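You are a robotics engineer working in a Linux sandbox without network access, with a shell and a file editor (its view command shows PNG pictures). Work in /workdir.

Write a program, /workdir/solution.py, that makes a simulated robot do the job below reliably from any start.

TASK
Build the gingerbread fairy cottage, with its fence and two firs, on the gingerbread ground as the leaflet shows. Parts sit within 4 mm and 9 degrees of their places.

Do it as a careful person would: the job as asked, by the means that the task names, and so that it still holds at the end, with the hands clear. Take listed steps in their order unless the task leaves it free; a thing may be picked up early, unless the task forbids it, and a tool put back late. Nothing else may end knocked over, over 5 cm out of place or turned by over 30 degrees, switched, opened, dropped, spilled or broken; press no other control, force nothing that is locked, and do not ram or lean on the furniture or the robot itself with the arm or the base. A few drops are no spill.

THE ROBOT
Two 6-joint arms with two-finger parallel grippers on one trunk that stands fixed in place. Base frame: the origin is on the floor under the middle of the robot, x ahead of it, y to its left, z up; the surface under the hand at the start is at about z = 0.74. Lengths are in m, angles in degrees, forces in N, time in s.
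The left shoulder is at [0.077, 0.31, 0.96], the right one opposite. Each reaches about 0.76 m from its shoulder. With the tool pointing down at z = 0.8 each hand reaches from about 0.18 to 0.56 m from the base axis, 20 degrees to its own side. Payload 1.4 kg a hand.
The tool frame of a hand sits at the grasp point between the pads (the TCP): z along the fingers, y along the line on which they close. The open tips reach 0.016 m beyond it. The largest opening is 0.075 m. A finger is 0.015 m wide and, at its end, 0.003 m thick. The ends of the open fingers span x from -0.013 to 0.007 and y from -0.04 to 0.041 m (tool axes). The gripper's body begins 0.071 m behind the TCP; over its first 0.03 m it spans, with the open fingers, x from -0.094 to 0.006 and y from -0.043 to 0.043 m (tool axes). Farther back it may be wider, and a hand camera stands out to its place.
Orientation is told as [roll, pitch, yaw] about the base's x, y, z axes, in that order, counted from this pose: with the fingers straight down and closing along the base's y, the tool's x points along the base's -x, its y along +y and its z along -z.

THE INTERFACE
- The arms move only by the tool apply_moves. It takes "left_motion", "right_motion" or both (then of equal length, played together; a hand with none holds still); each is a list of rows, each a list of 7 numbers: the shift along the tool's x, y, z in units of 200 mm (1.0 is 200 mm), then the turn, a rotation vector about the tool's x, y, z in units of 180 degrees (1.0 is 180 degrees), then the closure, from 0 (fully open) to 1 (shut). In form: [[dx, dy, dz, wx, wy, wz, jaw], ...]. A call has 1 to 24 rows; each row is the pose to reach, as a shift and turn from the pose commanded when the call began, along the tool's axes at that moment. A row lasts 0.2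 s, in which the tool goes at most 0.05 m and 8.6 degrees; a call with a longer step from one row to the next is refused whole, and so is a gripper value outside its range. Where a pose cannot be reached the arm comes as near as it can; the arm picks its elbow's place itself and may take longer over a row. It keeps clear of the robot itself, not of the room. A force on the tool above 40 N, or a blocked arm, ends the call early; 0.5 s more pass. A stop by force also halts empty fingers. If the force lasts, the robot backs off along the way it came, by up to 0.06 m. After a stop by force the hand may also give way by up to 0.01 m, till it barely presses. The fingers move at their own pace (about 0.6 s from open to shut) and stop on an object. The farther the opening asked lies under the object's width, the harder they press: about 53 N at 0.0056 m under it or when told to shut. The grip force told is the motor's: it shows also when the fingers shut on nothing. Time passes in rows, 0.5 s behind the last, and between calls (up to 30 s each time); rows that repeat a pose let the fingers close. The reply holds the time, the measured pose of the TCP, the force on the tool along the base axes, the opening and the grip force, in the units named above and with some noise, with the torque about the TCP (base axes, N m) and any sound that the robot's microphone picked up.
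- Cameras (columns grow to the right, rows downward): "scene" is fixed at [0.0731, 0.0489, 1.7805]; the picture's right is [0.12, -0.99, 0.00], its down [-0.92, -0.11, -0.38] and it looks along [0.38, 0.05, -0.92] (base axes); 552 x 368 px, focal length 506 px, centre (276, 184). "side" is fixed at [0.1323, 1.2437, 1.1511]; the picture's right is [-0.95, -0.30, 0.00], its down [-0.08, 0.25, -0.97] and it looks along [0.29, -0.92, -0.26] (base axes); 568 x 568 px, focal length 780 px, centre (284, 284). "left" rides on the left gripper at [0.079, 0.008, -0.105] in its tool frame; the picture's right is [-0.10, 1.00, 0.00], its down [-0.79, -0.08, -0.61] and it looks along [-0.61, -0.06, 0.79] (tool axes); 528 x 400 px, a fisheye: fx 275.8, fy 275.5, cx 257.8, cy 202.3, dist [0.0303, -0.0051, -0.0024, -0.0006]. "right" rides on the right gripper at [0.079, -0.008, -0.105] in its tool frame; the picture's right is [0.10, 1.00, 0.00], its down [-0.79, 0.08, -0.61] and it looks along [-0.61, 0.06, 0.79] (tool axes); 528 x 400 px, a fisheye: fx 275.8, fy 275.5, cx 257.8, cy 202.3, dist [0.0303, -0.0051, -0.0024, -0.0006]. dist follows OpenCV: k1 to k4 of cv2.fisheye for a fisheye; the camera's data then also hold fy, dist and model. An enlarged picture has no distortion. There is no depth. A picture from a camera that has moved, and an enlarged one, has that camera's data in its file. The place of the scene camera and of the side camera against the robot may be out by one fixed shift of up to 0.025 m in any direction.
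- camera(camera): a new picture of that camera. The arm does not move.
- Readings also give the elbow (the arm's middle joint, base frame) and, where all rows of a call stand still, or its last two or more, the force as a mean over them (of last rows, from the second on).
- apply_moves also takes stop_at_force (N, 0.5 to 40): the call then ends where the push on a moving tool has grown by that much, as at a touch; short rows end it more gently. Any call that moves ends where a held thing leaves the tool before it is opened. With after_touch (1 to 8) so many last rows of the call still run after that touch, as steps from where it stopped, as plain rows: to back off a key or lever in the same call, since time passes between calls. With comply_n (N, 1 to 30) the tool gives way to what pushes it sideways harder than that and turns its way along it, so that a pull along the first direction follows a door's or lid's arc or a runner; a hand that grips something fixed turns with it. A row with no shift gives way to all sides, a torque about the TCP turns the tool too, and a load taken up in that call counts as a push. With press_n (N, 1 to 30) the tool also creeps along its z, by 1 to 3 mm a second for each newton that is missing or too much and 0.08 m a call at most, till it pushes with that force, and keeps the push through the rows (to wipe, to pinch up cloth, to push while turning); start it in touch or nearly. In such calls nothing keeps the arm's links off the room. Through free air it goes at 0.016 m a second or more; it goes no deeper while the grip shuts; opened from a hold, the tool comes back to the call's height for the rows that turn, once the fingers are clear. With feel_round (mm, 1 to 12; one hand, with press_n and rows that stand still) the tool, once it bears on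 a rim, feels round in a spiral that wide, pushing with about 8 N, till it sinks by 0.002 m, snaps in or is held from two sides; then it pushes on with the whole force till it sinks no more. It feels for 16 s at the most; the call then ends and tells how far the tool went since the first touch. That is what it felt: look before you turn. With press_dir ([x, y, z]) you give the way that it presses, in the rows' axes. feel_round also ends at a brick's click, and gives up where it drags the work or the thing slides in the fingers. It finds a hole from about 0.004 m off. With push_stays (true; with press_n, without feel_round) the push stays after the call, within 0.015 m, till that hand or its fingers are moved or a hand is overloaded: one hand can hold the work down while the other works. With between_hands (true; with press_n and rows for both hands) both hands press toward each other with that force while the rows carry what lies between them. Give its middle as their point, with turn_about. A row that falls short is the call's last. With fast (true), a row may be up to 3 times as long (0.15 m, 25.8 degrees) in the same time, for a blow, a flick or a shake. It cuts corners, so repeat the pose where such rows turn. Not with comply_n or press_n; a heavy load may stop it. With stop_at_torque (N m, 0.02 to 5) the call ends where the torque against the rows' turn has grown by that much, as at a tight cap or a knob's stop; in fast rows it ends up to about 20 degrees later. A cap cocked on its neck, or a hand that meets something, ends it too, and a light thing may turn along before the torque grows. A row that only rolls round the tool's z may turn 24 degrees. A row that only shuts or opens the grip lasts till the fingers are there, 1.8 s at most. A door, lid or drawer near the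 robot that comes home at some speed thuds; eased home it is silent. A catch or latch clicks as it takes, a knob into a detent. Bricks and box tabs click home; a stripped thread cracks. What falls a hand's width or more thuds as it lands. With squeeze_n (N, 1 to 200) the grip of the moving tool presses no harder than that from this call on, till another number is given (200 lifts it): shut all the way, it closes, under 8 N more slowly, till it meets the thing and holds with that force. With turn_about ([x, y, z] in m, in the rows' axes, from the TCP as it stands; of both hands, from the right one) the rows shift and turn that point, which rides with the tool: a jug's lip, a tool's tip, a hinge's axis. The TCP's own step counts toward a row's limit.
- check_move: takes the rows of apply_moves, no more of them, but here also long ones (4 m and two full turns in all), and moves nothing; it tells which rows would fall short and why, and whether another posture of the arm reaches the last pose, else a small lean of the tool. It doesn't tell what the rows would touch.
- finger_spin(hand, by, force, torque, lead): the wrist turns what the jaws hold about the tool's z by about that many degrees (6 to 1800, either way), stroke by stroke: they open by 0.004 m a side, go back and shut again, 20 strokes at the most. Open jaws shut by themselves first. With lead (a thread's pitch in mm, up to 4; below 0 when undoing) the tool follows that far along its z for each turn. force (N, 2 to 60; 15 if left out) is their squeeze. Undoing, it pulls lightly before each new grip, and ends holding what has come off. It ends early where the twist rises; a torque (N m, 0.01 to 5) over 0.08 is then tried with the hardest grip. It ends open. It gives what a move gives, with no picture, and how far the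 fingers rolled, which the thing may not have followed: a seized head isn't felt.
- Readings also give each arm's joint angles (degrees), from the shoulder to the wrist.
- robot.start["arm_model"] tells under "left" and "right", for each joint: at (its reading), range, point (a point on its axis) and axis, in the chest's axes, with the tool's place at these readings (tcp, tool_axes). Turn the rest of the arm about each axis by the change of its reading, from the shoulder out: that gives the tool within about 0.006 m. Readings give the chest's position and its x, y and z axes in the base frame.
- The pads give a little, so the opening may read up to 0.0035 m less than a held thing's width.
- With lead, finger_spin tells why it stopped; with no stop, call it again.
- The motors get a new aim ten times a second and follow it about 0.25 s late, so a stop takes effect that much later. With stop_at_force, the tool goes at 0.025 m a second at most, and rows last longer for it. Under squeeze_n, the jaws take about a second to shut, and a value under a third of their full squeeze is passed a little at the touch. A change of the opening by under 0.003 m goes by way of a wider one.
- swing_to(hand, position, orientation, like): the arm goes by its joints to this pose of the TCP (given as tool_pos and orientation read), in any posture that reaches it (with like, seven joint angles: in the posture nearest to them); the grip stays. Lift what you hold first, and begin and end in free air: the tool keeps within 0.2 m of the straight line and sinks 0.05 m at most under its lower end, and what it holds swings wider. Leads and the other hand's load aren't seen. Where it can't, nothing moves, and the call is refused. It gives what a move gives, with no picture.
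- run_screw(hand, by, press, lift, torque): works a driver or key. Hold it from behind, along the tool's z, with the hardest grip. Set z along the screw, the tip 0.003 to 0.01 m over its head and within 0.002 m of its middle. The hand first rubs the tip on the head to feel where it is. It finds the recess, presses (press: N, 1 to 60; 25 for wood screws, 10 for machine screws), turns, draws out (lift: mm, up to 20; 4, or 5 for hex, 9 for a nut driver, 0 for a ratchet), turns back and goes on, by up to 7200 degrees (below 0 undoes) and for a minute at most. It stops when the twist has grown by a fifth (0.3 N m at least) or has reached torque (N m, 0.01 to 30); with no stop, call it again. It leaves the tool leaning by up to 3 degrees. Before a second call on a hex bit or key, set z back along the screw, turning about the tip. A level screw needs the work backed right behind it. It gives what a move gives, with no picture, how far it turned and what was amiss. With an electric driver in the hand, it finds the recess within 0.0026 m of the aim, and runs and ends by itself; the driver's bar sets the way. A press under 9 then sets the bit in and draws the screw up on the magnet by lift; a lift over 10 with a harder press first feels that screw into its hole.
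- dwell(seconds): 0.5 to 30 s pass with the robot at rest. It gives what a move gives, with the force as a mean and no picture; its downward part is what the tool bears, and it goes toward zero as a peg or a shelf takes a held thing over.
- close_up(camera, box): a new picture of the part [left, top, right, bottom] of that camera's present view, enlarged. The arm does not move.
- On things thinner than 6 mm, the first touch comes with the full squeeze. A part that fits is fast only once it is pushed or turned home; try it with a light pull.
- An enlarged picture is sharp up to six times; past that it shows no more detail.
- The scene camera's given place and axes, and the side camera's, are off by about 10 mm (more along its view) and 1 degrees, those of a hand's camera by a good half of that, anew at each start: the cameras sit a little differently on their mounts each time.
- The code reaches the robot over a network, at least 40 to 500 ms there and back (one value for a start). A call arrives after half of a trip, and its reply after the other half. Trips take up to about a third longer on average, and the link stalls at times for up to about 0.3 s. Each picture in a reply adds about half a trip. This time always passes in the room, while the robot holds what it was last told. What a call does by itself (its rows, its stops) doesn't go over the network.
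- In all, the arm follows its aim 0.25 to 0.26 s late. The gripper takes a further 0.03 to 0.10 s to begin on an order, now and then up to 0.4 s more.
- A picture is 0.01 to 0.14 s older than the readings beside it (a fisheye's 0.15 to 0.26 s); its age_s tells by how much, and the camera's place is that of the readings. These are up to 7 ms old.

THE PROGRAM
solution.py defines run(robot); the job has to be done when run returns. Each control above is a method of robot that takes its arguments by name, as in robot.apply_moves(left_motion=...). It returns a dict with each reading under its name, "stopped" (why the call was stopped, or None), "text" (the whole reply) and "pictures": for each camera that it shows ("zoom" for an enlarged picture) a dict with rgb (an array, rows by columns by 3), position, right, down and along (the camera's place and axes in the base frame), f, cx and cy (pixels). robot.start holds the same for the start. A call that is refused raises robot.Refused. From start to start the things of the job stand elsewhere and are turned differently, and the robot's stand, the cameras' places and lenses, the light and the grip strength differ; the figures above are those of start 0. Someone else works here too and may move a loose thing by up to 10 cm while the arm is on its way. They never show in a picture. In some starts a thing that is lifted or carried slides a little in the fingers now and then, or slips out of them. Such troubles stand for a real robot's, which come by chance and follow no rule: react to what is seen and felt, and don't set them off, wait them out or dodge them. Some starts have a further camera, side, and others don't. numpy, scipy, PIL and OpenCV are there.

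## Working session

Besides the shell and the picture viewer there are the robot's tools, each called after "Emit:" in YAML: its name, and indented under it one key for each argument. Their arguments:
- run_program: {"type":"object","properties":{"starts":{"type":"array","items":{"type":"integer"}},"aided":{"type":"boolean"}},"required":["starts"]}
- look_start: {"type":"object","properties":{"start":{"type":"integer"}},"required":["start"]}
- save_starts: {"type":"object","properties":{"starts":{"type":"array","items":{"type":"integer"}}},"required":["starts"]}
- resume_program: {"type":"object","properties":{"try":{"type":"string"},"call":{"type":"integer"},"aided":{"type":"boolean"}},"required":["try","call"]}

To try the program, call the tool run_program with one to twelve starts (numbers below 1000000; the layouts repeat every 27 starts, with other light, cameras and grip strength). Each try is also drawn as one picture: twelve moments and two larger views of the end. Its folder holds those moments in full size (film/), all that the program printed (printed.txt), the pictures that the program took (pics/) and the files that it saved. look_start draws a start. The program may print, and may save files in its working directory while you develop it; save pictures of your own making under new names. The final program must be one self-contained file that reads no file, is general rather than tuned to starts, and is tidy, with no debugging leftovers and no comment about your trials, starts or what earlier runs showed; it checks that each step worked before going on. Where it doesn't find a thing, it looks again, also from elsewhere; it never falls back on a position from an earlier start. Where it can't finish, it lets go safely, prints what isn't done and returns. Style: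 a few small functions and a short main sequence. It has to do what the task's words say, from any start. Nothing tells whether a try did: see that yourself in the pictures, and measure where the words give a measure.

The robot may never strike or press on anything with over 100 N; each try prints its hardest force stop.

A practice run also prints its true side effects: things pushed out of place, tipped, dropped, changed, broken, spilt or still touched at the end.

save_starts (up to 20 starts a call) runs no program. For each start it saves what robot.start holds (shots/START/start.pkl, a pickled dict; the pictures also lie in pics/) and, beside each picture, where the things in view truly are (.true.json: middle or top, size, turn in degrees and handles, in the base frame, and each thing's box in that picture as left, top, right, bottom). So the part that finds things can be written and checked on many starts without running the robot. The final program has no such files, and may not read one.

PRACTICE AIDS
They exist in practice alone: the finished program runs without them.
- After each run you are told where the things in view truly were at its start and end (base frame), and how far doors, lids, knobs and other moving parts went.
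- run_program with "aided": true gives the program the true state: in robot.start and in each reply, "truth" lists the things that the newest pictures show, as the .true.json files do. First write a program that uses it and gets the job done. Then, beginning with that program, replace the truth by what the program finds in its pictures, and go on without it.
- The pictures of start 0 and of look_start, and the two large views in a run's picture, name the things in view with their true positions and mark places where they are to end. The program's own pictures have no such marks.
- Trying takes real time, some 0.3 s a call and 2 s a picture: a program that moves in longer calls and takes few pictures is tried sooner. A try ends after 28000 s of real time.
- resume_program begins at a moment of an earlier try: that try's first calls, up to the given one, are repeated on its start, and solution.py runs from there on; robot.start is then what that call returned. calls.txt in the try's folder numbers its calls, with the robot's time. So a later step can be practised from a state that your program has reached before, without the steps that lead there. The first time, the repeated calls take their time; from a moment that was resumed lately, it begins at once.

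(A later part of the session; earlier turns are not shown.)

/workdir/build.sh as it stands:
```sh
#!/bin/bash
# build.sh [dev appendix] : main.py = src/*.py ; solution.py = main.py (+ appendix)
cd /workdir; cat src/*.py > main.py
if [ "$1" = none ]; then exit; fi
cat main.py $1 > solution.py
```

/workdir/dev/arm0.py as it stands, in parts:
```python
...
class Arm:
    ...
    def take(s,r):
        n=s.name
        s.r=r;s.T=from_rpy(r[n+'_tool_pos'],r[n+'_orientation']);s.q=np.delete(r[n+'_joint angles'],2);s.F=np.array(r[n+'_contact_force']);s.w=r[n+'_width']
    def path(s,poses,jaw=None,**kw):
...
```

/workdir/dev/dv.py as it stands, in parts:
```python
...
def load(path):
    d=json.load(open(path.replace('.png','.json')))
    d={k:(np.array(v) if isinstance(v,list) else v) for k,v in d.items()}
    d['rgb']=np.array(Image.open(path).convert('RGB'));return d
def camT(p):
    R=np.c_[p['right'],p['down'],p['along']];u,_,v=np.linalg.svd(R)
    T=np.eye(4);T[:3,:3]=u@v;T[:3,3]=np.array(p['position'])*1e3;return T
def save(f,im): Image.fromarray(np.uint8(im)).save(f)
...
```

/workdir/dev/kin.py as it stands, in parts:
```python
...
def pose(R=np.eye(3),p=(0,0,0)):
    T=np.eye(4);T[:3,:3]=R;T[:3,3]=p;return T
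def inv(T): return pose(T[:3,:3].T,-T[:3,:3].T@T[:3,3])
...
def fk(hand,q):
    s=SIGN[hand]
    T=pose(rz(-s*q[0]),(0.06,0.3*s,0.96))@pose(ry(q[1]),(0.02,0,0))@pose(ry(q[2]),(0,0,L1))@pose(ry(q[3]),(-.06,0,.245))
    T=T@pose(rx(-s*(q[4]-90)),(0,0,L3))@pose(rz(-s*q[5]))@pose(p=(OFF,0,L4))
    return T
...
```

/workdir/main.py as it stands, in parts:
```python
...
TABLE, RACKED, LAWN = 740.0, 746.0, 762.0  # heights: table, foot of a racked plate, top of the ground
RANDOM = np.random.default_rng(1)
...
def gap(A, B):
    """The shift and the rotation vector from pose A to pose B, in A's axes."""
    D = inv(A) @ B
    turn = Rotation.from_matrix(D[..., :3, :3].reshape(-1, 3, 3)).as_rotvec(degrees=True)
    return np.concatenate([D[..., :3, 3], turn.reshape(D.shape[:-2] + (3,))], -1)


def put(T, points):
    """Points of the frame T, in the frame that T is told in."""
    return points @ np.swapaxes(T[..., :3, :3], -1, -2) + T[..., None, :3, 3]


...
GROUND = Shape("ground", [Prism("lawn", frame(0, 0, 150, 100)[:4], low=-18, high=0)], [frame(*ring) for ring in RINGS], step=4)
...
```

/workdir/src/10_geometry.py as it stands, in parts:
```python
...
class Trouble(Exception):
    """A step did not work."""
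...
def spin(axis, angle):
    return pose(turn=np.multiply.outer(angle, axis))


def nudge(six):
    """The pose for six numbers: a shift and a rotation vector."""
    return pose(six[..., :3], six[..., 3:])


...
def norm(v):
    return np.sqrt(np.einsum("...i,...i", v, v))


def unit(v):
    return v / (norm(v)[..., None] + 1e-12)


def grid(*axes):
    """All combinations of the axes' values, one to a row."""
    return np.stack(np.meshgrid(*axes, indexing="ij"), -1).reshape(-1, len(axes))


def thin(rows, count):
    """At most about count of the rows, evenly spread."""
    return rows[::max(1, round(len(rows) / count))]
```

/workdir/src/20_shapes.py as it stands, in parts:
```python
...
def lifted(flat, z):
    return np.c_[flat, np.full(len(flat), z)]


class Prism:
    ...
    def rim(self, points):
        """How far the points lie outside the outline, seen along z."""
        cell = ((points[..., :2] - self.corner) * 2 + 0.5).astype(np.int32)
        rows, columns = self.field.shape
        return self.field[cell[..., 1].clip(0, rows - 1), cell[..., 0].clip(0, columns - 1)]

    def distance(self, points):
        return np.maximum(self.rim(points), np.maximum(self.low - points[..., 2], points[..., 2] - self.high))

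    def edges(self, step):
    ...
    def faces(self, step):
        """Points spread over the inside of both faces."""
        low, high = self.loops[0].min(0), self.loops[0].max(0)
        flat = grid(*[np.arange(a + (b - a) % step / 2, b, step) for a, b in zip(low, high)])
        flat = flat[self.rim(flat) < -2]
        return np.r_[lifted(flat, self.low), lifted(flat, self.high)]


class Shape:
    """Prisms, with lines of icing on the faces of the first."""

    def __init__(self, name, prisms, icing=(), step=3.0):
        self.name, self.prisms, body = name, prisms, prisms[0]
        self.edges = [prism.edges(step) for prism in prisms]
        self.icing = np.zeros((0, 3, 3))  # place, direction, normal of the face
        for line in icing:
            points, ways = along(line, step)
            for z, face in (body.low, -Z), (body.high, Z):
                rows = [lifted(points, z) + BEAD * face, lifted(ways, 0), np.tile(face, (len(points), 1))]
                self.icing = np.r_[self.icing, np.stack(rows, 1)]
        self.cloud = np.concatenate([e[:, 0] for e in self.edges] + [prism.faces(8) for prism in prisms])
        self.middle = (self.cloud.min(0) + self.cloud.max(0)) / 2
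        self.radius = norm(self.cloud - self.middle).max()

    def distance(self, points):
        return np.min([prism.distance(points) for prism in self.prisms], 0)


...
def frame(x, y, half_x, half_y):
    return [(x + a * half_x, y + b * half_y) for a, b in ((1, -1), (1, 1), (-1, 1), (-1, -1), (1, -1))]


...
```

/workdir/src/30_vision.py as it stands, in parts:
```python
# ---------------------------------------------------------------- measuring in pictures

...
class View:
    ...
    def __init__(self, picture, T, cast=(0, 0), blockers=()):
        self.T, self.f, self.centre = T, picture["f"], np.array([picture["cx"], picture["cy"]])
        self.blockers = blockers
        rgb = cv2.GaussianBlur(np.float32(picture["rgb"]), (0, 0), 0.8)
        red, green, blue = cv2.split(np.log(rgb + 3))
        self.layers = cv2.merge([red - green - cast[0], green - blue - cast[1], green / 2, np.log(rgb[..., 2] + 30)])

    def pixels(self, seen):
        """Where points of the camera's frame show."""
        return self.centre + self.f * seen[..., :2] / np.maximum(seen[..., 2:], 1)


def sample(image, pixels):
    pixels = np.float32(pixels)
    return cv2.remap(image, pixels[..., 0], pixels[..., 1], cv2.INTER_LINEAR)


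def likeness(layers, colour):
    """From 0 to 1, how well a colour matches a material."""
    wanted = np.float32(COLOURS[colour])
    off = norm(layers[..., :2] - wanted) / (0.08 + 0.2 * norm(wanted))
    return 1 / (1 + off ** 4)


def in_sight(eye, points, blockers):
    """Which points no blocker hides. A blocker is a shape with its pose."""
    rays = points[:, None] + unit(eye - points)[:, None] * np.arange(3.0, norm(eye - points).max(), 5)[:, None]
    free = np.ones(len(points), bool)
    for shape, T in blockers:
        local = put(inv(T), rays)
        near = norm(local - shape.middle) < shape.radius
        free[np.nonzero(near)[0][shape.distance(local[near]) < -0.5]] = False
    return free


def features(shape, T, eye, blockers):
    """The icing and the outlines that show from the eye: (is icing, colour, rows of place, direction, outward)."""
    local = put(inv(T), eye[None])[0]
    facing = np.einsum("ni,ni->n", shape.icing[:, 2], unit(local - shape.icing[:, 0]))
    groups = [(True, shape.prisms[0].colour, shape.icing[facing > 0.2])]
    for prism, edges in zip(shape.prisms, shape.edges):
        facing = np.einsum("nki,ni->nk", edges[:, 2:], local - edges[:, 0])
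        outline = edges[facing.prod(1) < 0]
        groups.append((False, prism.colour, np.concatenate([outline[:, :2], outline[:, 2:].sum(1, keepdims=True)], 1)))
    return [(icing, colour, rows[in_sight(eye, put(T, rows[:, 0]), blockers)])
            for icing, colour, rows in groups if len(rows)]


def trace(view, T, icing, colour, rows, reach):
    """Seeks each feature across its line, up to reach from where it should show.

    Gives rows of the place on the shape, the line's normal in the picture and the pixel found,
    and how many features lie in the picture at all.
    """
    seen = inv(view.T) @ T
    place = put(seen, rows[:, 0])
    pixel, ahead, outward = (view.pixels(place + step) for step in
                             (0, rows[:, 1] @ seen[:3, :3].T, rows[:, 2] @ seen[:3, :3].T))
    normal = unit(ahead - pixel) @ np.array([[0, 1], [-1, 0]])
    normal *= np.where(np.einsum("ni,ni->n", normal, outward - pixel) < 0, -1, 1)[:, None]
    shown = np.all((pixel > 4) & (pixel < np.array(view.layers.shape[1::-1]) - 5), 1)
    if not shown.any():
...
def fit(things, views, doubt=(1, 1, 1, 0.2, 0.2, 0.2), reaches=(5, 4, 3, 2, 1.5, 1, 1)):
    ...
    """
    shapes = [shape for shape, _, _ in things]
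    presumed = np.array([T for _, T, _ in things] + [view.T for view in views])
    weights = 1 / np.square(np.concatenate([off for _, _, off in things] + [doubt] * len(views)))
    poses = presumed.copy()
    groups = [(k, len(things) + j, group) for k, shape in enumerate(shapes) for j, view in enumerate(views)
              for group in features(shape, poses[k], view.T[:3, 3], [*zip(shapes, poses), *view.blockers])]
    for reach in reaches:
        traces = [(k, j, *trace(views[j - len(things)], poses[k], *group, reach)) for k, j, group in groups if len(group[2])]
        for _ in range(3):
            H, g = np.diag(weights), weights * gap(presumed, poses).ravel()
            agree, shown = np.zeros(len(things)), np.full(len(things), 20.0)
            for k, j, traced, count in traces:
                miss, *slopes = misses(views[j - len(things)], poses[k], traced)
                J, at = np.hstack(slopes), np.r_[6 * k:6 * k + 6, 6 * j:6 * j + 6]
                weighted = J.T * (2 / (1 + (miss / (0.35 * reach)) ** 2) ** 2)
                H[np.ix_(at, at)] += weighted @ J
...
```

View /workdir/v/a.png

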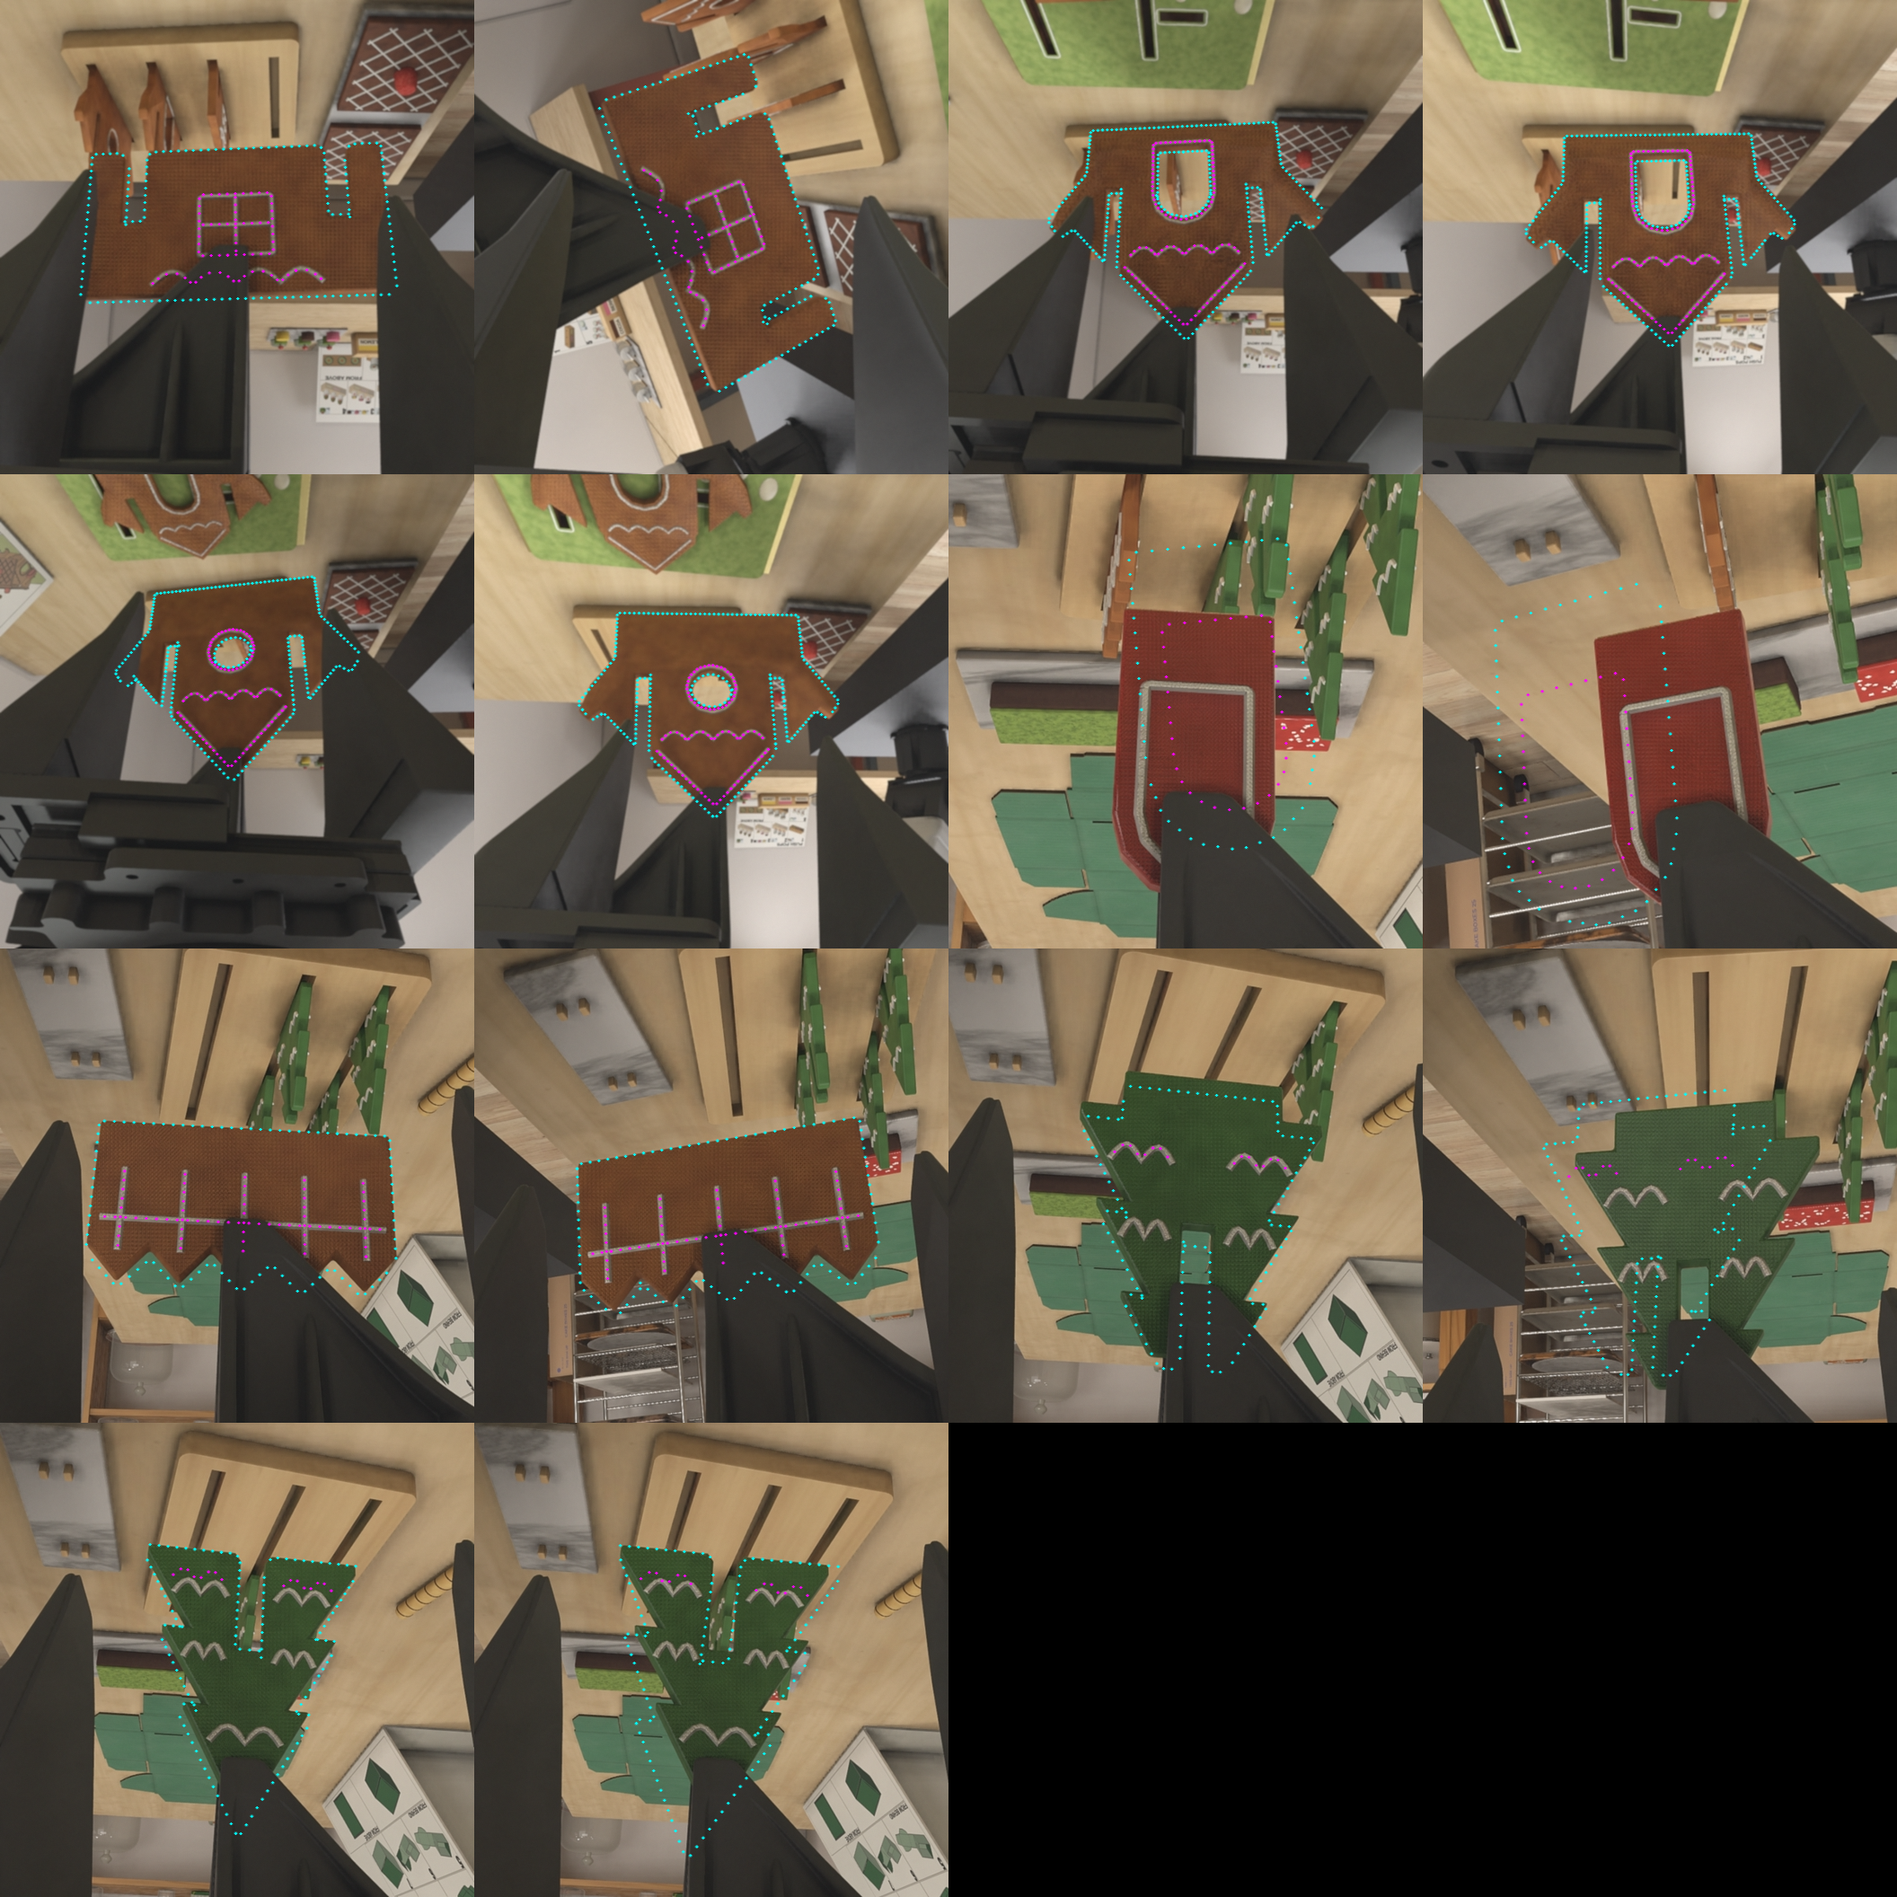

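```bash
cd /workdir/src; python3 - <<'E'
s=open('30_vision.py').read()
a=s.index('def in_sight');b=s.index('def trace')
s=s[:a]+'''def in_sight(eye, points, blockers):
    """Which points no blocker hides. A blocker is a shape with its pose."""
    free = np.ones(len(points), bool)
    for shape, T in blockers:
        local = put(inv(T), np.r_[points, [eye]])
        start, way, length = local[:-1], unit(local[-1] - local[:-1]), norm(local[-1] - local[:-1]) - 35
        nearest = np.einsum("ni,ni->n", shape.middle - start, way)
        near = np.nonzero(free & (norm(start + nearest[:, None] * way - shape.middle) < shape.radius))[0]
        steps = (nearest[near, None] + np.arange(-shape.radius, shape.radius, 5)).clip(3, length[near, None])
        free[near] = shape.distance(start[near, None] + steps[..., None] * way[near, None]).min(1) > -1
    return free


def features(shape, T, eye, blockers, every=1):
    """The icing and the outlines that show from the eye: (is icing, colour, rows of place, direction, outward)."""
    local = put(inv(T), eye[None])[0]
    facing = np.einsum("ni,ni->n", shape.icing[:, 2], unit(local - shape.icing[:, 0]))
    groups = [(True, shape.prisms[0].colour, shape.icing[facing > 0.2][::every])]
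    for prism, edges in zip(shape.prisms, shape.edges):
        outline = edges[np.einsum("nki,ni->nk", edges[:, 2:], local - edges[:, 0]).prod(1) < 0][::every]
        groups.append((False, prism.colour, np.concatenate([outline[:, :2], outline[:, 2:].sum(1, keepdims=True)], 1)))
    free = in_sight(eye, put(T, np.concatenate([rows[:, 0] for _, _, rows in groups])), blockers)
    shares = np.split(free, np.cumsum([len(rows) for _, _, rows in groups]))
    return [(icing, colour, rows[share]) for (icing, colour, rows), share in zip(groups, shares) if share.any()]


def insight(shape, T, eye, blockers):
    """What a picture from the eye would tell about a pose, as an information matrix."""
    total, local = np.zeros((6, 6)), put(inv(T), eye[None])[0]
    for icing, _, rows in features(shape, T, eye, blockers, every=4):
        across = unit(np.cross(rows[:, 1], local - rows[:, 0]))
        J = np.c_[across, np.cross(rows[:, 0] - shape.middle, across) / shape.radius]
        total += J.T @ J * (1 if icing else 0.4)
    return total * 300 / norm(local - shape.middle)


'''+s[b:]
s=s.replace("for k, j, group in groups if len(group[2])]","for k, j, group in groups]")
s+='''# ---------------------------------------------------------------- seeking in pictures

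def hints(view, shape, blur):
    """Maps of a picture for a shape's probes: its material, icing, and its second material."""
    scale = view.f / max(view.T[2, 3] - TABLE, 200) / 1.2  # pixels to the mm, roughly
    bright = view.layers[..., 3]
    size = 2 * round(2 * scale) + 3
    lines = cv2.morphologyEx(bright * shape.ink, cv2.MORPH_TOPHAT, np.ones((size, size), np.uint8))
    maps = [likeness(view.layers, prism.colour) for prism in (shape.prisms[0], shape.prisms[-1])]
    maps[0] = cv2.morphologyEx(maps[0], cv2.MORPH_CLOSE, np.ones((size, size), np.uint8))
    maps.append((lines / 0.35).clip(0, 1) * maps[0])
    return cv2.GaussianBlur(cv2.merge(maps), (0, 0), blur * scale)


def rating(shape, poses, views, maps, every):
    """How well the shape's probes, in each of the poses, match the pictures."""
    points, weights = shape.probes[::every, :3], shape.probes[::every, 3:] * every
    total = np.zeros(len(poses))
    for view, image in zip(views, maps):
        for first in range(0, len(poses), 2000):
            seen = np.float32(inv(view.T) @ poses[first:first + 2000])
            seen[np.einsum("ni,ni->n", seen[:, :3, 2], seen[:, :3, 3]) > 0, :, 2] *= -1  # the face towards the camera
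            found = sample(image, view.pixels(put(seen, points)))
            total[first:first + 2000] += found.reshape(len(seen), -1) @ weights.ravel()
    return total / len(views)


def seek(shape, poses, spread, views):
    """The best few poses that can be bred from the given ones, varied by spread along their own axes."""
    centre = pose(shape.middle)
    for blur, rounds in (3, ((7, 1500, 0), (2, 200, 1), (2, 100, 0.6))), (1, ((1, 60, 0.5), (1, 30, 0.3), (1, 6, 0.15))):
        maps = [hints(view, shape, blur) for view in views]
        for every, keep, scale in rounds:
            if scale:
                changes = nudge(RANDOM.normal(size=(1500 // len(poses) + 1, len(poses), 6)) * spread * scale)
                poses = np.r_[poses, (poses @ changes).reshape(-1, 4, 4)]
            poses = poses[np.argsort(-rating(shape, poses, views, maps, every))]
            cells = np.round(put(poses, shape.middle[None])[:, 0] / 12)
            _, firsts = np.unique(cells, axis=0, return_index=True)
            poses = poses[np.union1d(np.sort(firsts)[:keep // 2], np.arange(min(keep // 2, len(poses))))]
    return poses


'''
s=s.replace("    centre = pose(shape.middle)\n","")
s=s.replace('''np.array([picture["cx"], picture["cy"]])''','''np.float32([picture["cx"], picture["cy"]])''').replace('''T, picture["f"],''','''T, float(picture["f"]),''')
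open('30_vision.py','w').write(s)
s=open('20_shapes.py').read()
s=s.replace('''    def __init__(self, name, prisms, icing=(), step=3.0):
        self.name, self.prisms, body = name, prisms, prisms[0]
''','''    def __init__(self, name, prisms, icing=(), step=3.0, ink=1):
        self.name, self.prisms, self.ink, body = name, prisms, ink, prisms[0]
''')
s=s.replace('''
    def distance(self, points):
        return np.min(''','''        self.probes = self.face_probes() if len(self.icing) else None

    def face_probes(self):
        body = self.prisms[0]
        face, icing = (points[points[:, 2] > body.high - 1] for points in (body.faces(4), self.icing[:, 0]))
        plain = face[norm(face[:, None] - icing).min(1) > 4]
        edges = self.edges[0][self.edges[0][:, 3, 2] > 0.5]
        around = edges[:, 0] + 7 * edges[:, 2]
        groups = [(plain, (1, 0, -1)), (icing, (0, 0, 1.5)), (around[body.rim(around) > 5], (-0.4, 0, 0))]
        return probes(groups + [(prism.faces(3), (0, 0.5, 0)) for prism in self.prisms[1:]])

    def distance(self, points):
        return np.min(''')
s=s.replace('''class Shape:''','''def probes(groups):
    """Rows of a point and what a picture earns there for the first material, the second and icing."""
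    groups = [(thin(points, 60), earns) for points, earns in groups]
    return np.float32([[*point, *np.divide(earns, len(points))] for points, earns in groups for point in points])


class Shape:''')
open('20_shapes.py','w').write(s)
E
cat > 40_arm.py <<'E'
# ---------------------------------------------------------------- the arms

LIMITS = np.array([[-148, 173], [-88, 118], [24, 175], [-88, 88], [2, 178], [-118, 118]])
UPPER_ARM, FOREARM, KINK = 264, np.hypot(245, 60), np.arctan2(60, 245)
DOWN = spin(Y, 180)
WIDEST = 75


def chain(side, q):
    """The frames of shoulder, elbow, forearm's end, wrist and tool at the joint angles q."""
    q = np.moveaxis(q, -1, 0)
    shoulder = pose((60, 300 * side, 960)) @ spin(Z, -side * q[0]) @ pose((20, 0, 0)) @ spin(Y, q[1])
    elbow = shoulder @ pose((0, 0, UPPER_ARM)) @ spin(Y, q[2])
    bend = elbow @ pose((-60, 0, 245)) @ spin(Y, q[3])
    wrist = bend @ pose((0, 0, 74)) @ spin(X, side * (90 - q[4]))
    return shoulder, elbow, bend, wrist, wrist @ spin(Z, -side * q[5]) @ pose((44, 0, 166.5))


def joints(side, T):
    """The joint angles for tool poses; too far a pose gives a straight elbow."""
    x, y, z = np.moveaxis(put(T, np.array([[-44, 0, -166.5]]))[..., 0, :] - (60, 300 * side, 960), -1, 0)
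    turn = np.arctan2(y, x)
    R = spin(Z, -np.degrees(turn)) @ T
    pitch = np.arctan2(R[..., 0, 2], R[..., 2, 2]) % (2 * np.pi)
    lean, roll = np.arcsin(-R[..., 1, 2].clip(-1, 1)), np.arctan2(R[..., 1, 0], R[..., 1, 1])
    out, up = np.hypot(x, y) - 20 - 74 * np.sin(pitch), z - 74 * np.cos(pitch)
    fold = np.arccos(((out ** 2 + up ** 2 - UPPER_ARM ** 2 - FOREARM ** 2) / (2 * UPPER_ARM * FOREARM)).clip(-1, 1))
    lift = np.arctan2(out, up) - np.arctan2(FOREARM * np.sin(fold), UPPER_ARM + FOREARM * np.cos(fold))
    angles = -side * turn, lift, fold + KINK, pitch - lift - fold - KINK, np.pi / 2 - side * lean, -side * roll
    return np.degrees(np.stack(angles, -1))


def box_distance(points, low, high):
    return np.maximum(np.subtract(low, points), points - high).max(-1)


class Hand:
    """The shape of a gripper with its camera, in the tool's frame."""
    middle, radius = np.array([0, 0, -95]), 135
    corners = np.r_[grid((-97, 7), (-45, 45), (-69, -100)), grid((65, 110), (-25, 25), (-95, -150)),
                    grid((-76, -12), (-32, 32), (-205,))]

    def __init__(self, opening):
        self.opening = opening
        self.tips = grid((-7, 7), (-opening / 2 - 3, opening / 2 + 3), (16,))

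    def distance(self, points):
        x, y, z = np.moveaxis(points, -1, 0)
        side, back = np.abs(y) - self.opening / 2, np.interp(z, (-62, -47, -26, 16), (-95, -65, -41, -7))
        finger = np.max([x - 7, 0.75 * (back - x), z - 16, -71 - z, -side, side - 3 - 0.2 * (16 - z)], 0)
        motor = np.max([np.hypot(x + 44, y) - 32, z + 100, -205 - z], 0)
        boxes = [box_distance(points, *ends) for ends in (((-97, -45, -100), (7, 45, -69)),
                 ((65, -25, -150), (110, 25, -95)), ((-44, -15, -145), (65, 15, -120)))]
        return np.min([finger, motor, *boxes], 0)

    def cloud(self):
        points = grid(np.arange(-97, 112, 8), np.arange(-56, 57, 8), np.arange(-200, 17, 8))
        return np.r_[points[np.abs(self.distance(points) + 1) < 4], self.tips]


def camera_pose(picture):
    T = pose(np.multiply(picture["position"], 1000))
    T[:3, :3] = Rotation.from_matrix(np.transpose([picture[k] for k in ("right", "down", "along")])).as_matrix()
    return T


class Arm:
    """One arm. q and T are where it truly is, once its offsets are known; aim is what it was last told."""

    def __init__(self, robot, name):
        self.robot, self.name, self.side = robot, name, 1 if name == "left" else -1
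        self.offset, self.cast = np.zeros(6), np.zeros(2)
        self.read(robot.start)
        self.aim, self.opening, self.load, self.grasp = self.reading, self.width, None, None
        self.lens = robot.start["pictures"][name]
        self.mount = self.told_mount = inv(self.T) @ camera_pose(self.lens)

    def tool(self, q):
        return chain(self.side, q)[-1]

    def solve(self, T):
        return joints(self.side, T)

    def ease(self, q):
        """How many degrees the joints keep from their limits."""
        told = q - self.offset
        return np.minimum(told - LIMITS[:, 0], LIMITS[:, 1] - told).min(-1)

    @property
    def q(self):
        return self.reading + self.offset

    @property
    def T(self):
        return self.tool(self.q)

    def balls(self, q):
        """The middles of balls of 50 mm radius that cover the links."""
        _, elbow, bend, wrist, _ = chain(self.side, q)
        return np.concatenate([put(elbow, np.array([[0, 0, -90], [0, 0, 0], [-60, 0, 70], [-60, 0, 150]])),
                               put(bend, np.array([[0, 0, 0], [-60, 0, 74]])), put(wrist, np.zeros((1, 3)))], -2)

    def read(self, reply):
        told = pose(np.multiply(reply[self.name + "_tool_pos"], 1000))
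        told[:3, :3] = Rotation.from_euler("xyz", reply[self.name + "_orientation"], degrees=True).as_matrix()
        self.reading, self.width = self.solve(told @ DOWN), reply[self.name + "_width"] * 1000
        if getattr(self, "load", None):
            self.load.T = self.T @ inv(self.grasp)

    def anchor(self):
        """Tells the arm to stay where it is, so that its aim is known."""
        T = self.tool(self.reading)
        angles = Rotation.from_matrix((T @ inv(DOWN))[:3, :3]).as_euler("xyz", degrees=True)
        self.aim = self.reading
        self.read(self.robot.swing_to(hand=self.name, position=(T[:3, 3] / 1000).tolist(), orientation=angles.tolist()))

    def play(self, path, **options):
        """Plays joint angles, one set to a row."""
        for part in np.array_split(np.asarray(path) - self.offset, -(-len(path) // 24)):
            steps = gap(self.tool(self.aim), self.tool(part)) / (200, 200, 200, 180, 180, 180)
            rows = np.c_[steps, np.full(len(steps), np.clip(1 - self.opening / WIDEST, 0, 1))]
            reply = self.robot.apply_moves(**{self.name + "_motion": rows.tolist()}, **options)
            self.aim = part[-1]
            self.read(reply)
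            if reply["stopped"] or any("out of reach" in key for key in reply):
                self.anchor()
                raise Trouble(f"the {self.name} arm was stopped: {reply['stopped'] or 'out of reach'}")

    def follow(self, path, pace=1.0, rest=0):
        """Goes along close-set joint angles, starting and ending gently."""
        path = np.r_[[self.aim + self.offset], path]
        T = self.tool(path)
        steps = gap(T[:-1], T[1:])
        effort = np.max([norm(steps[:, :3]) / 46, norm(steps[:, 3:]) / 8, np.abs(np.diff(path, axis=0)).max(1) / 12], 0)
        marks = np.r_[0, np.cumsum(effort + 1e-9)]
        rows = np.cumsum([0.5] + [1] * int(marks[-1] / pace) + [0.5] + [0] * rest)
        self.play(np.transpose([np.interp(rows / rows[-1] * marks[-1], marks, column) for column in path.T]))

    def jaws(self, opening, **options):
        self.opening = opening
        self.play([self.aim + self.offset], **options)

    def photo(self, target, radius):
        """An enlarged picture of a ball of space, with the joint readings at that moment."""
        x, y, z = put(inv(self.T @ self.mount), target[None])[0]
        size = np.array(self.lens["rgb"].shape[1::-1])
        spot = self.lens["f"] * np.arctan2(np.hypot(x, y), z) * unit(np.array([x, y])) + (self.lens["cx"], self.lens["cy"])
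        half = np.clip(self.lens["f"] * np.arctan2(radius, norm(np.array([x, y, z]))), 40, 190)
        spot = spot.clip(half, size - half)
        box = np.r_[spot - half, spot + half].round().tolist()
        picture = self.robot.close_up(camera=self.name, box=box)["pictures"]["zoom"]
        self.reading = self.solve(camera_pose(picture) @ inv(self.told_mount))
        return picture


E
cat > 50_room.py <<'E'
# ---------------------------------------------------------------- moving among the things

class Part:
    def __init__(self, shape, T=None):
        self.shape, self.T = shape, T

    @property
    def centre(self):
        return put(self.T, self.shape.middle[None])[0]


class Room:
    """The two arms and what is known to stand about."""

    def __init__(self, robot):
        self.arms = Arm(robot, "left"), Arm(robot, "right")
        self.ground, self.parts = Part(GROUND), []
        self.leaflet, self.floor = np.zeros((0, 3)), 900.0

    def other(self, arm):
        return self.arms[arm is self.arms[0]]

    def known(self, but=()):
        return [part for part in self.parts if part.T is not None and part not in but]

    def blockers(self, but=()):
        return [(part.shape, part.T) for part in self.known(but)] + [(Hand(arm.width), arm.T) for arm in self.arms]

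    def obstacles(self, arm, but=(), alone=False):
        """Points that the arm has to keep off, each with a radius."""
        other = self.other(arm)
        points = [self.leaflet] + [put(part.T, part.shape.cloud) for part in self.known((arm.load, *but))]
        if alone:
            return lifted(np.concatenate(points), 0)
        points.append(put(other.T, Hand(other.width).cloud()))
        return np.r_[lifted(np.concatenate(points), 0), lifted(other.balls(other.q), 50)]

    def clearance(self, arm, q, obstacles):
        """How far the arm and its load keep from the obstacles, the table and the trunk, at each of the joint angles."""
        T, balls, hand = arm.tool(q), arm.balls(q), Hand(max(arm.opening, arm.width))
        outer = [hand.tips, hand.corners] + ([put(inv(arm.grasp), thin(arm.load.shape.cloud, 80))] if arm.load else [])
        x, _, z = np.moveaxis(put(T, np.concatenate(outer)), -1, 0)
        least = np.minimum(z - self.floor, x - 140).min(-1)
        least = np.minimum(least, hand_clearance(hand, T, obstacles))
        if arm.load:
            least = np.minimum(least, hand_clearance(arm.load.shape, T @ inv(arm.grasp), obstacles))
        high = obstacles[obstacles[:, 2] > 880]
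        high = np.r_[high[high[:, 3] > 0], thin(high, 150)]
        return np.minimum(least, (norm(balls[:, :, None] - high[:, :3]) - high[:, 3]).min((1, 2), initial=999) - 50)

    def route(self, arm, goal, margin=18):
        """Joint angles that lead clear of everything to the goal, by way of further postures if need be."""
        start, obstacles = arm.aim + arm.offset, self.obstacles(arm)
        ends = self.clearance(arm, np.array([start, goal]), obstacles)

        def leg(a, b):
            return np.linspace(a, b, int(np.abs(b - a).max() / 2) + 2)

        def clear(path):
            away = np.array([norm(path - start), norm(path - goal)])
            needed = np.minimum(margin, (ends[:, None] - 2 + away / 2).min(0))
            return all((self.clearance(arm, path[k::4], obstacles) >= needed[k::4]).all() for k in (2, 0, 1, 3) if k < len(path))

        if clear(leg(start, goal)):
            return leg(start, goal)
        for size in 0.5, 1, 2:
            share = RANDOM.uniform(-0.1, 1.1, (120, 1)).clip(0, 1)
            ways = start + share * (goal - start) + size * RANDOM.normal((0, -14, -3, 6, 0, 0), (8, 10, 12, 10, 10, 10), (120, 6))
            ways = ways[(arm.ease(ways) > 3) & (self.clearance(arm, ways, obstacles) > margin + 8)]
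            ways = ways[np.argsort(norm(ways - start) + norm(ways - goal))]
            outs = [way for way in ways[np.argsort(norm(ways - start))][:20] if clear(leg(start, way))]
            ins = [way for way in ways[np.argsort(norm(ways - goal))][:20] if clear(leg(way, goal))]
            pairs = [(a, a) for a in outs] + [(b, b) for b in ins] + [(a, b) for a in outs for b in ins]
            pairs.sort(key=lambda p: norm(p[0] - start) + norm(p[1] - p[0]) + norm(goal - p[1]))
            for a, b in pairs[:60]:
                path = np.r_[leg(start, a), leg(a, b), leg(b, goal)]
                if clear(path):
                    return path
        return None

    def travel(self, arm, goal, rest=0):
        path = self.route(arm, goal)
        other = self.other(arm)
        if path is None and not other.load and norm(other.q - REST) > 10:
            self.park(other)
            path = self.route(arm, goal)
        if path is None:
            raise Trouble(f"no free way for the {arm.name} arm")
        arm.follow(path, rest=rest)

    def park(self, arm):
        path = self.route(arm, REST)
        if path is None:
            raise Trouble(f"no free way back for the {arm.name} arm")
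        arm.follow(path)

    def stands(self, arm, target, near, far, count=5000):
        """Random postures from which the arm's camera sees the target clear of its fingers, and the camera's places."""
        heading, dip, roll, up, aside = RANDOM.uniform((0, 95, 0, -24, -22), (360, 180, 360, -12, 22), (count, 5)).T
        camera = (pose(target) @ spin(Z, heading) @ spin(Y, dip) @ pose(np.outer(-RANDOM.uniform(near, far, count), Z))
                  @ spin(Z, roll) @ spin(X, up) @ spin(Y, aside))
        q = arm.solve(camera @ inv(arm.mount))
        fine = (arm.ease(q) > 6) & (np.abs(q[:, 4] - 90) < 65)
        return q[fine], camera[fine, :3, 3]


def hand_clearance(shape, poses, obstacles):
    """How far a shape keeps from the obstacles in each of its poses, up to 40 mm."""
    middles = put(poses, shape.middle[None])[:, 0]
    reach = shape.radius + 40 + obstacles[:, 3]
    close = box_distance(obstacles[:, :3], middles.min(0), middles.max(0)) < reach
    obstacles, reach = obstacles[close], reach[close]
    which, point = np.nonzero(norm(obstacles[:, :3] - middles[:, None]) < reach)
    local = np.einsum("ni,nij->nj", obstacles[point, :3] - poses[which, :3, 3], poses[which, :3, :3])
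    least = np.full(len(poses), 40.0)
    np.minimum.at(least, which, shape.distance(local) - obstacles[point, 3])
    return least


REST = np.array([-35, -10, 85, 80, 90, -30.0])

E
cd ..; ./build.sh none; cd dev; python3 - <<'E'
from dv import *
import kin
for side,h in((1,'left'),(-1,'right')):
    q=np.array([10.5,23.6,83,63,70,55.]);T=chain(side,q)[-1];K=kin.fk(h,q);K[:3,3]*=1e3
    print(gap(T,K),joints(side,T)-q, chain(side,REST)[-1][:3,3], Hand(30).cloud().shape)
for s in range(14):
    st=pickle.load(open(f'../shots/{s}/start.pkl','rb'))
    class Rb: start=st
    r=Room(Rb)
    print(s,[ (a.T[:3,3].round(),a.q.round()) for a in r.arms], [r.clearance(a,a.q[None],r.obstacles(a)) for a in r.arms])
print(gap(np.eye(4),r.arms[0].mount),gap(np.eye(4),r.arms[1].mount))
E
```

```text
[-0.  0.  0.  0.  0. -0.] [-0. -0. -0.  0.  0.  0.] [ 262.31  468.52 1107.28] (1388, 3)
[-0. -0.  0. -0.  0.  0.] [-0. -0. -0.  0.  0.  0.] [ 262.31 -468.52 1107.28] (1388, 3)
0 [(array([269., 454., 959.]), array([-31.,   5., 104.,  71.,  91., -31.])), (array([ 254., -474.,  960.]), array([-36.,   5., 104.,  71.,  91., -36.]))] [array([19.53]), array([4.39])]
1 [(array([271., 449., 960.]), array([-30.,   5., 104.,  71.,  90., -30.])), (array([ 251., -475.,  979.]), array([-36.,   4., 100.,  75.,  90., -36.]))] [array([21.5]), array([0.76])]
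2 [(array([336., 208., 962.]), array([16., 13., 94., 73., 90., 16.])), (array([ 277., -445.,  959.]), array([-29.,   6., 103.,  71.,  91., -29.]))] [array([40.]), array([26.86])]
3 [(array([251., 475., 991.]), array([-36.,   4.,  98.,  78.,  91., -36.])), (array([ 271., -449.,  959.]), array([-30.,   5., 104.,  71.,  91., -30.]))] [array([0.56]), array([21.33])]
4 [(array([281., 437., 959.]), array([-27.,   6., 103.,  71.,  91., -27.])), (array([ 240., -490.,  960.]), array([-40.,   5., 104.,  71.,  91., -40.]))] [array([31.09]), array([-9.53])]
5 [(array([260., 461., 992.]), array([-33.,   4.,  98.,  78.,  91., -33.])), (array([ 262., -463.,  959.]), array([-33.,   5., 104.,  71.,  91., -33.]))] [array([9.94]), array([11.97])]
6 [(array([277., 438., 962.]), array([-28.,   5., 103.,  71.,  90., -28.])), (array([ 240., -481., 1016.]), array([-39.,   4.,  93.,  83.,  91., -38.]))] [array([27.2]), array([-9.82])]
7 [(array([293., 162., 996.]), array([26.,  8., 93., 79., 90., 26.])), (array([ 265., -461.,  959.]), array([-33.,   5., 104.,  71.,  91., -32.]))] [array([40.]), array([14.7])]
8 [(array([283., 428., 958.]), array([-25.,   5., 104.,  70.,  91., -25.])), (array([ 235., -496.,  960.]), array([-42.,   4., 105.,  71.,  91., -41.]))] [array([32.97]), array([-15.18])]
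9 [(array([303., 391., 960.]), array([-17.,   6., 102.,  71.,  91., -17.])), (array([ 286., -271., 1005.]), array([ 6.,  0., 99., 81., 90.,  6.]))] [array([40.]), array([36.47])]
10 [(array([288., 422., 992.]), array([-24.,   5.,  96.,  78.,  91., -24.])), (array([ 227., -495., 1001.]), array([-43.,   3.,  97.,  80.,  90., -42.]))] [array([38.]), array([-22.93])]
11 [(array([297., 411., 999.]), array([-21.,   6.,  94.,  80.,  90., -21.])), (array([ 291., -266.,  961.]), array([  7.,   2., 107.,  71.,  90.,   7.]))] [array([40.]), array([40.])]
12 [(array([261., 464., 959.]), array([-33.,   5., 104.,  71.,  91., -33.])), (array([ 263., -462.,  958.]), array([-33.,   5., 104.,  70.,  91., -33.]))] [array([10.76]), array([13.3])]
13 [(array([266., 458., 959.]), array([-32.,   5., 104.,  70.,  90., -32.])), (array([ 256., -466., 1013.]), array([-34.,   4.,  93.,  83.,  90., -34.]))] [array([16.16]), array([5.3])]
[  78.79    7.67 -104.86  -28.41  -31.25   91.81] [  78.71   -7.65 -104.59  -30.51  -27.64   81.07]
```

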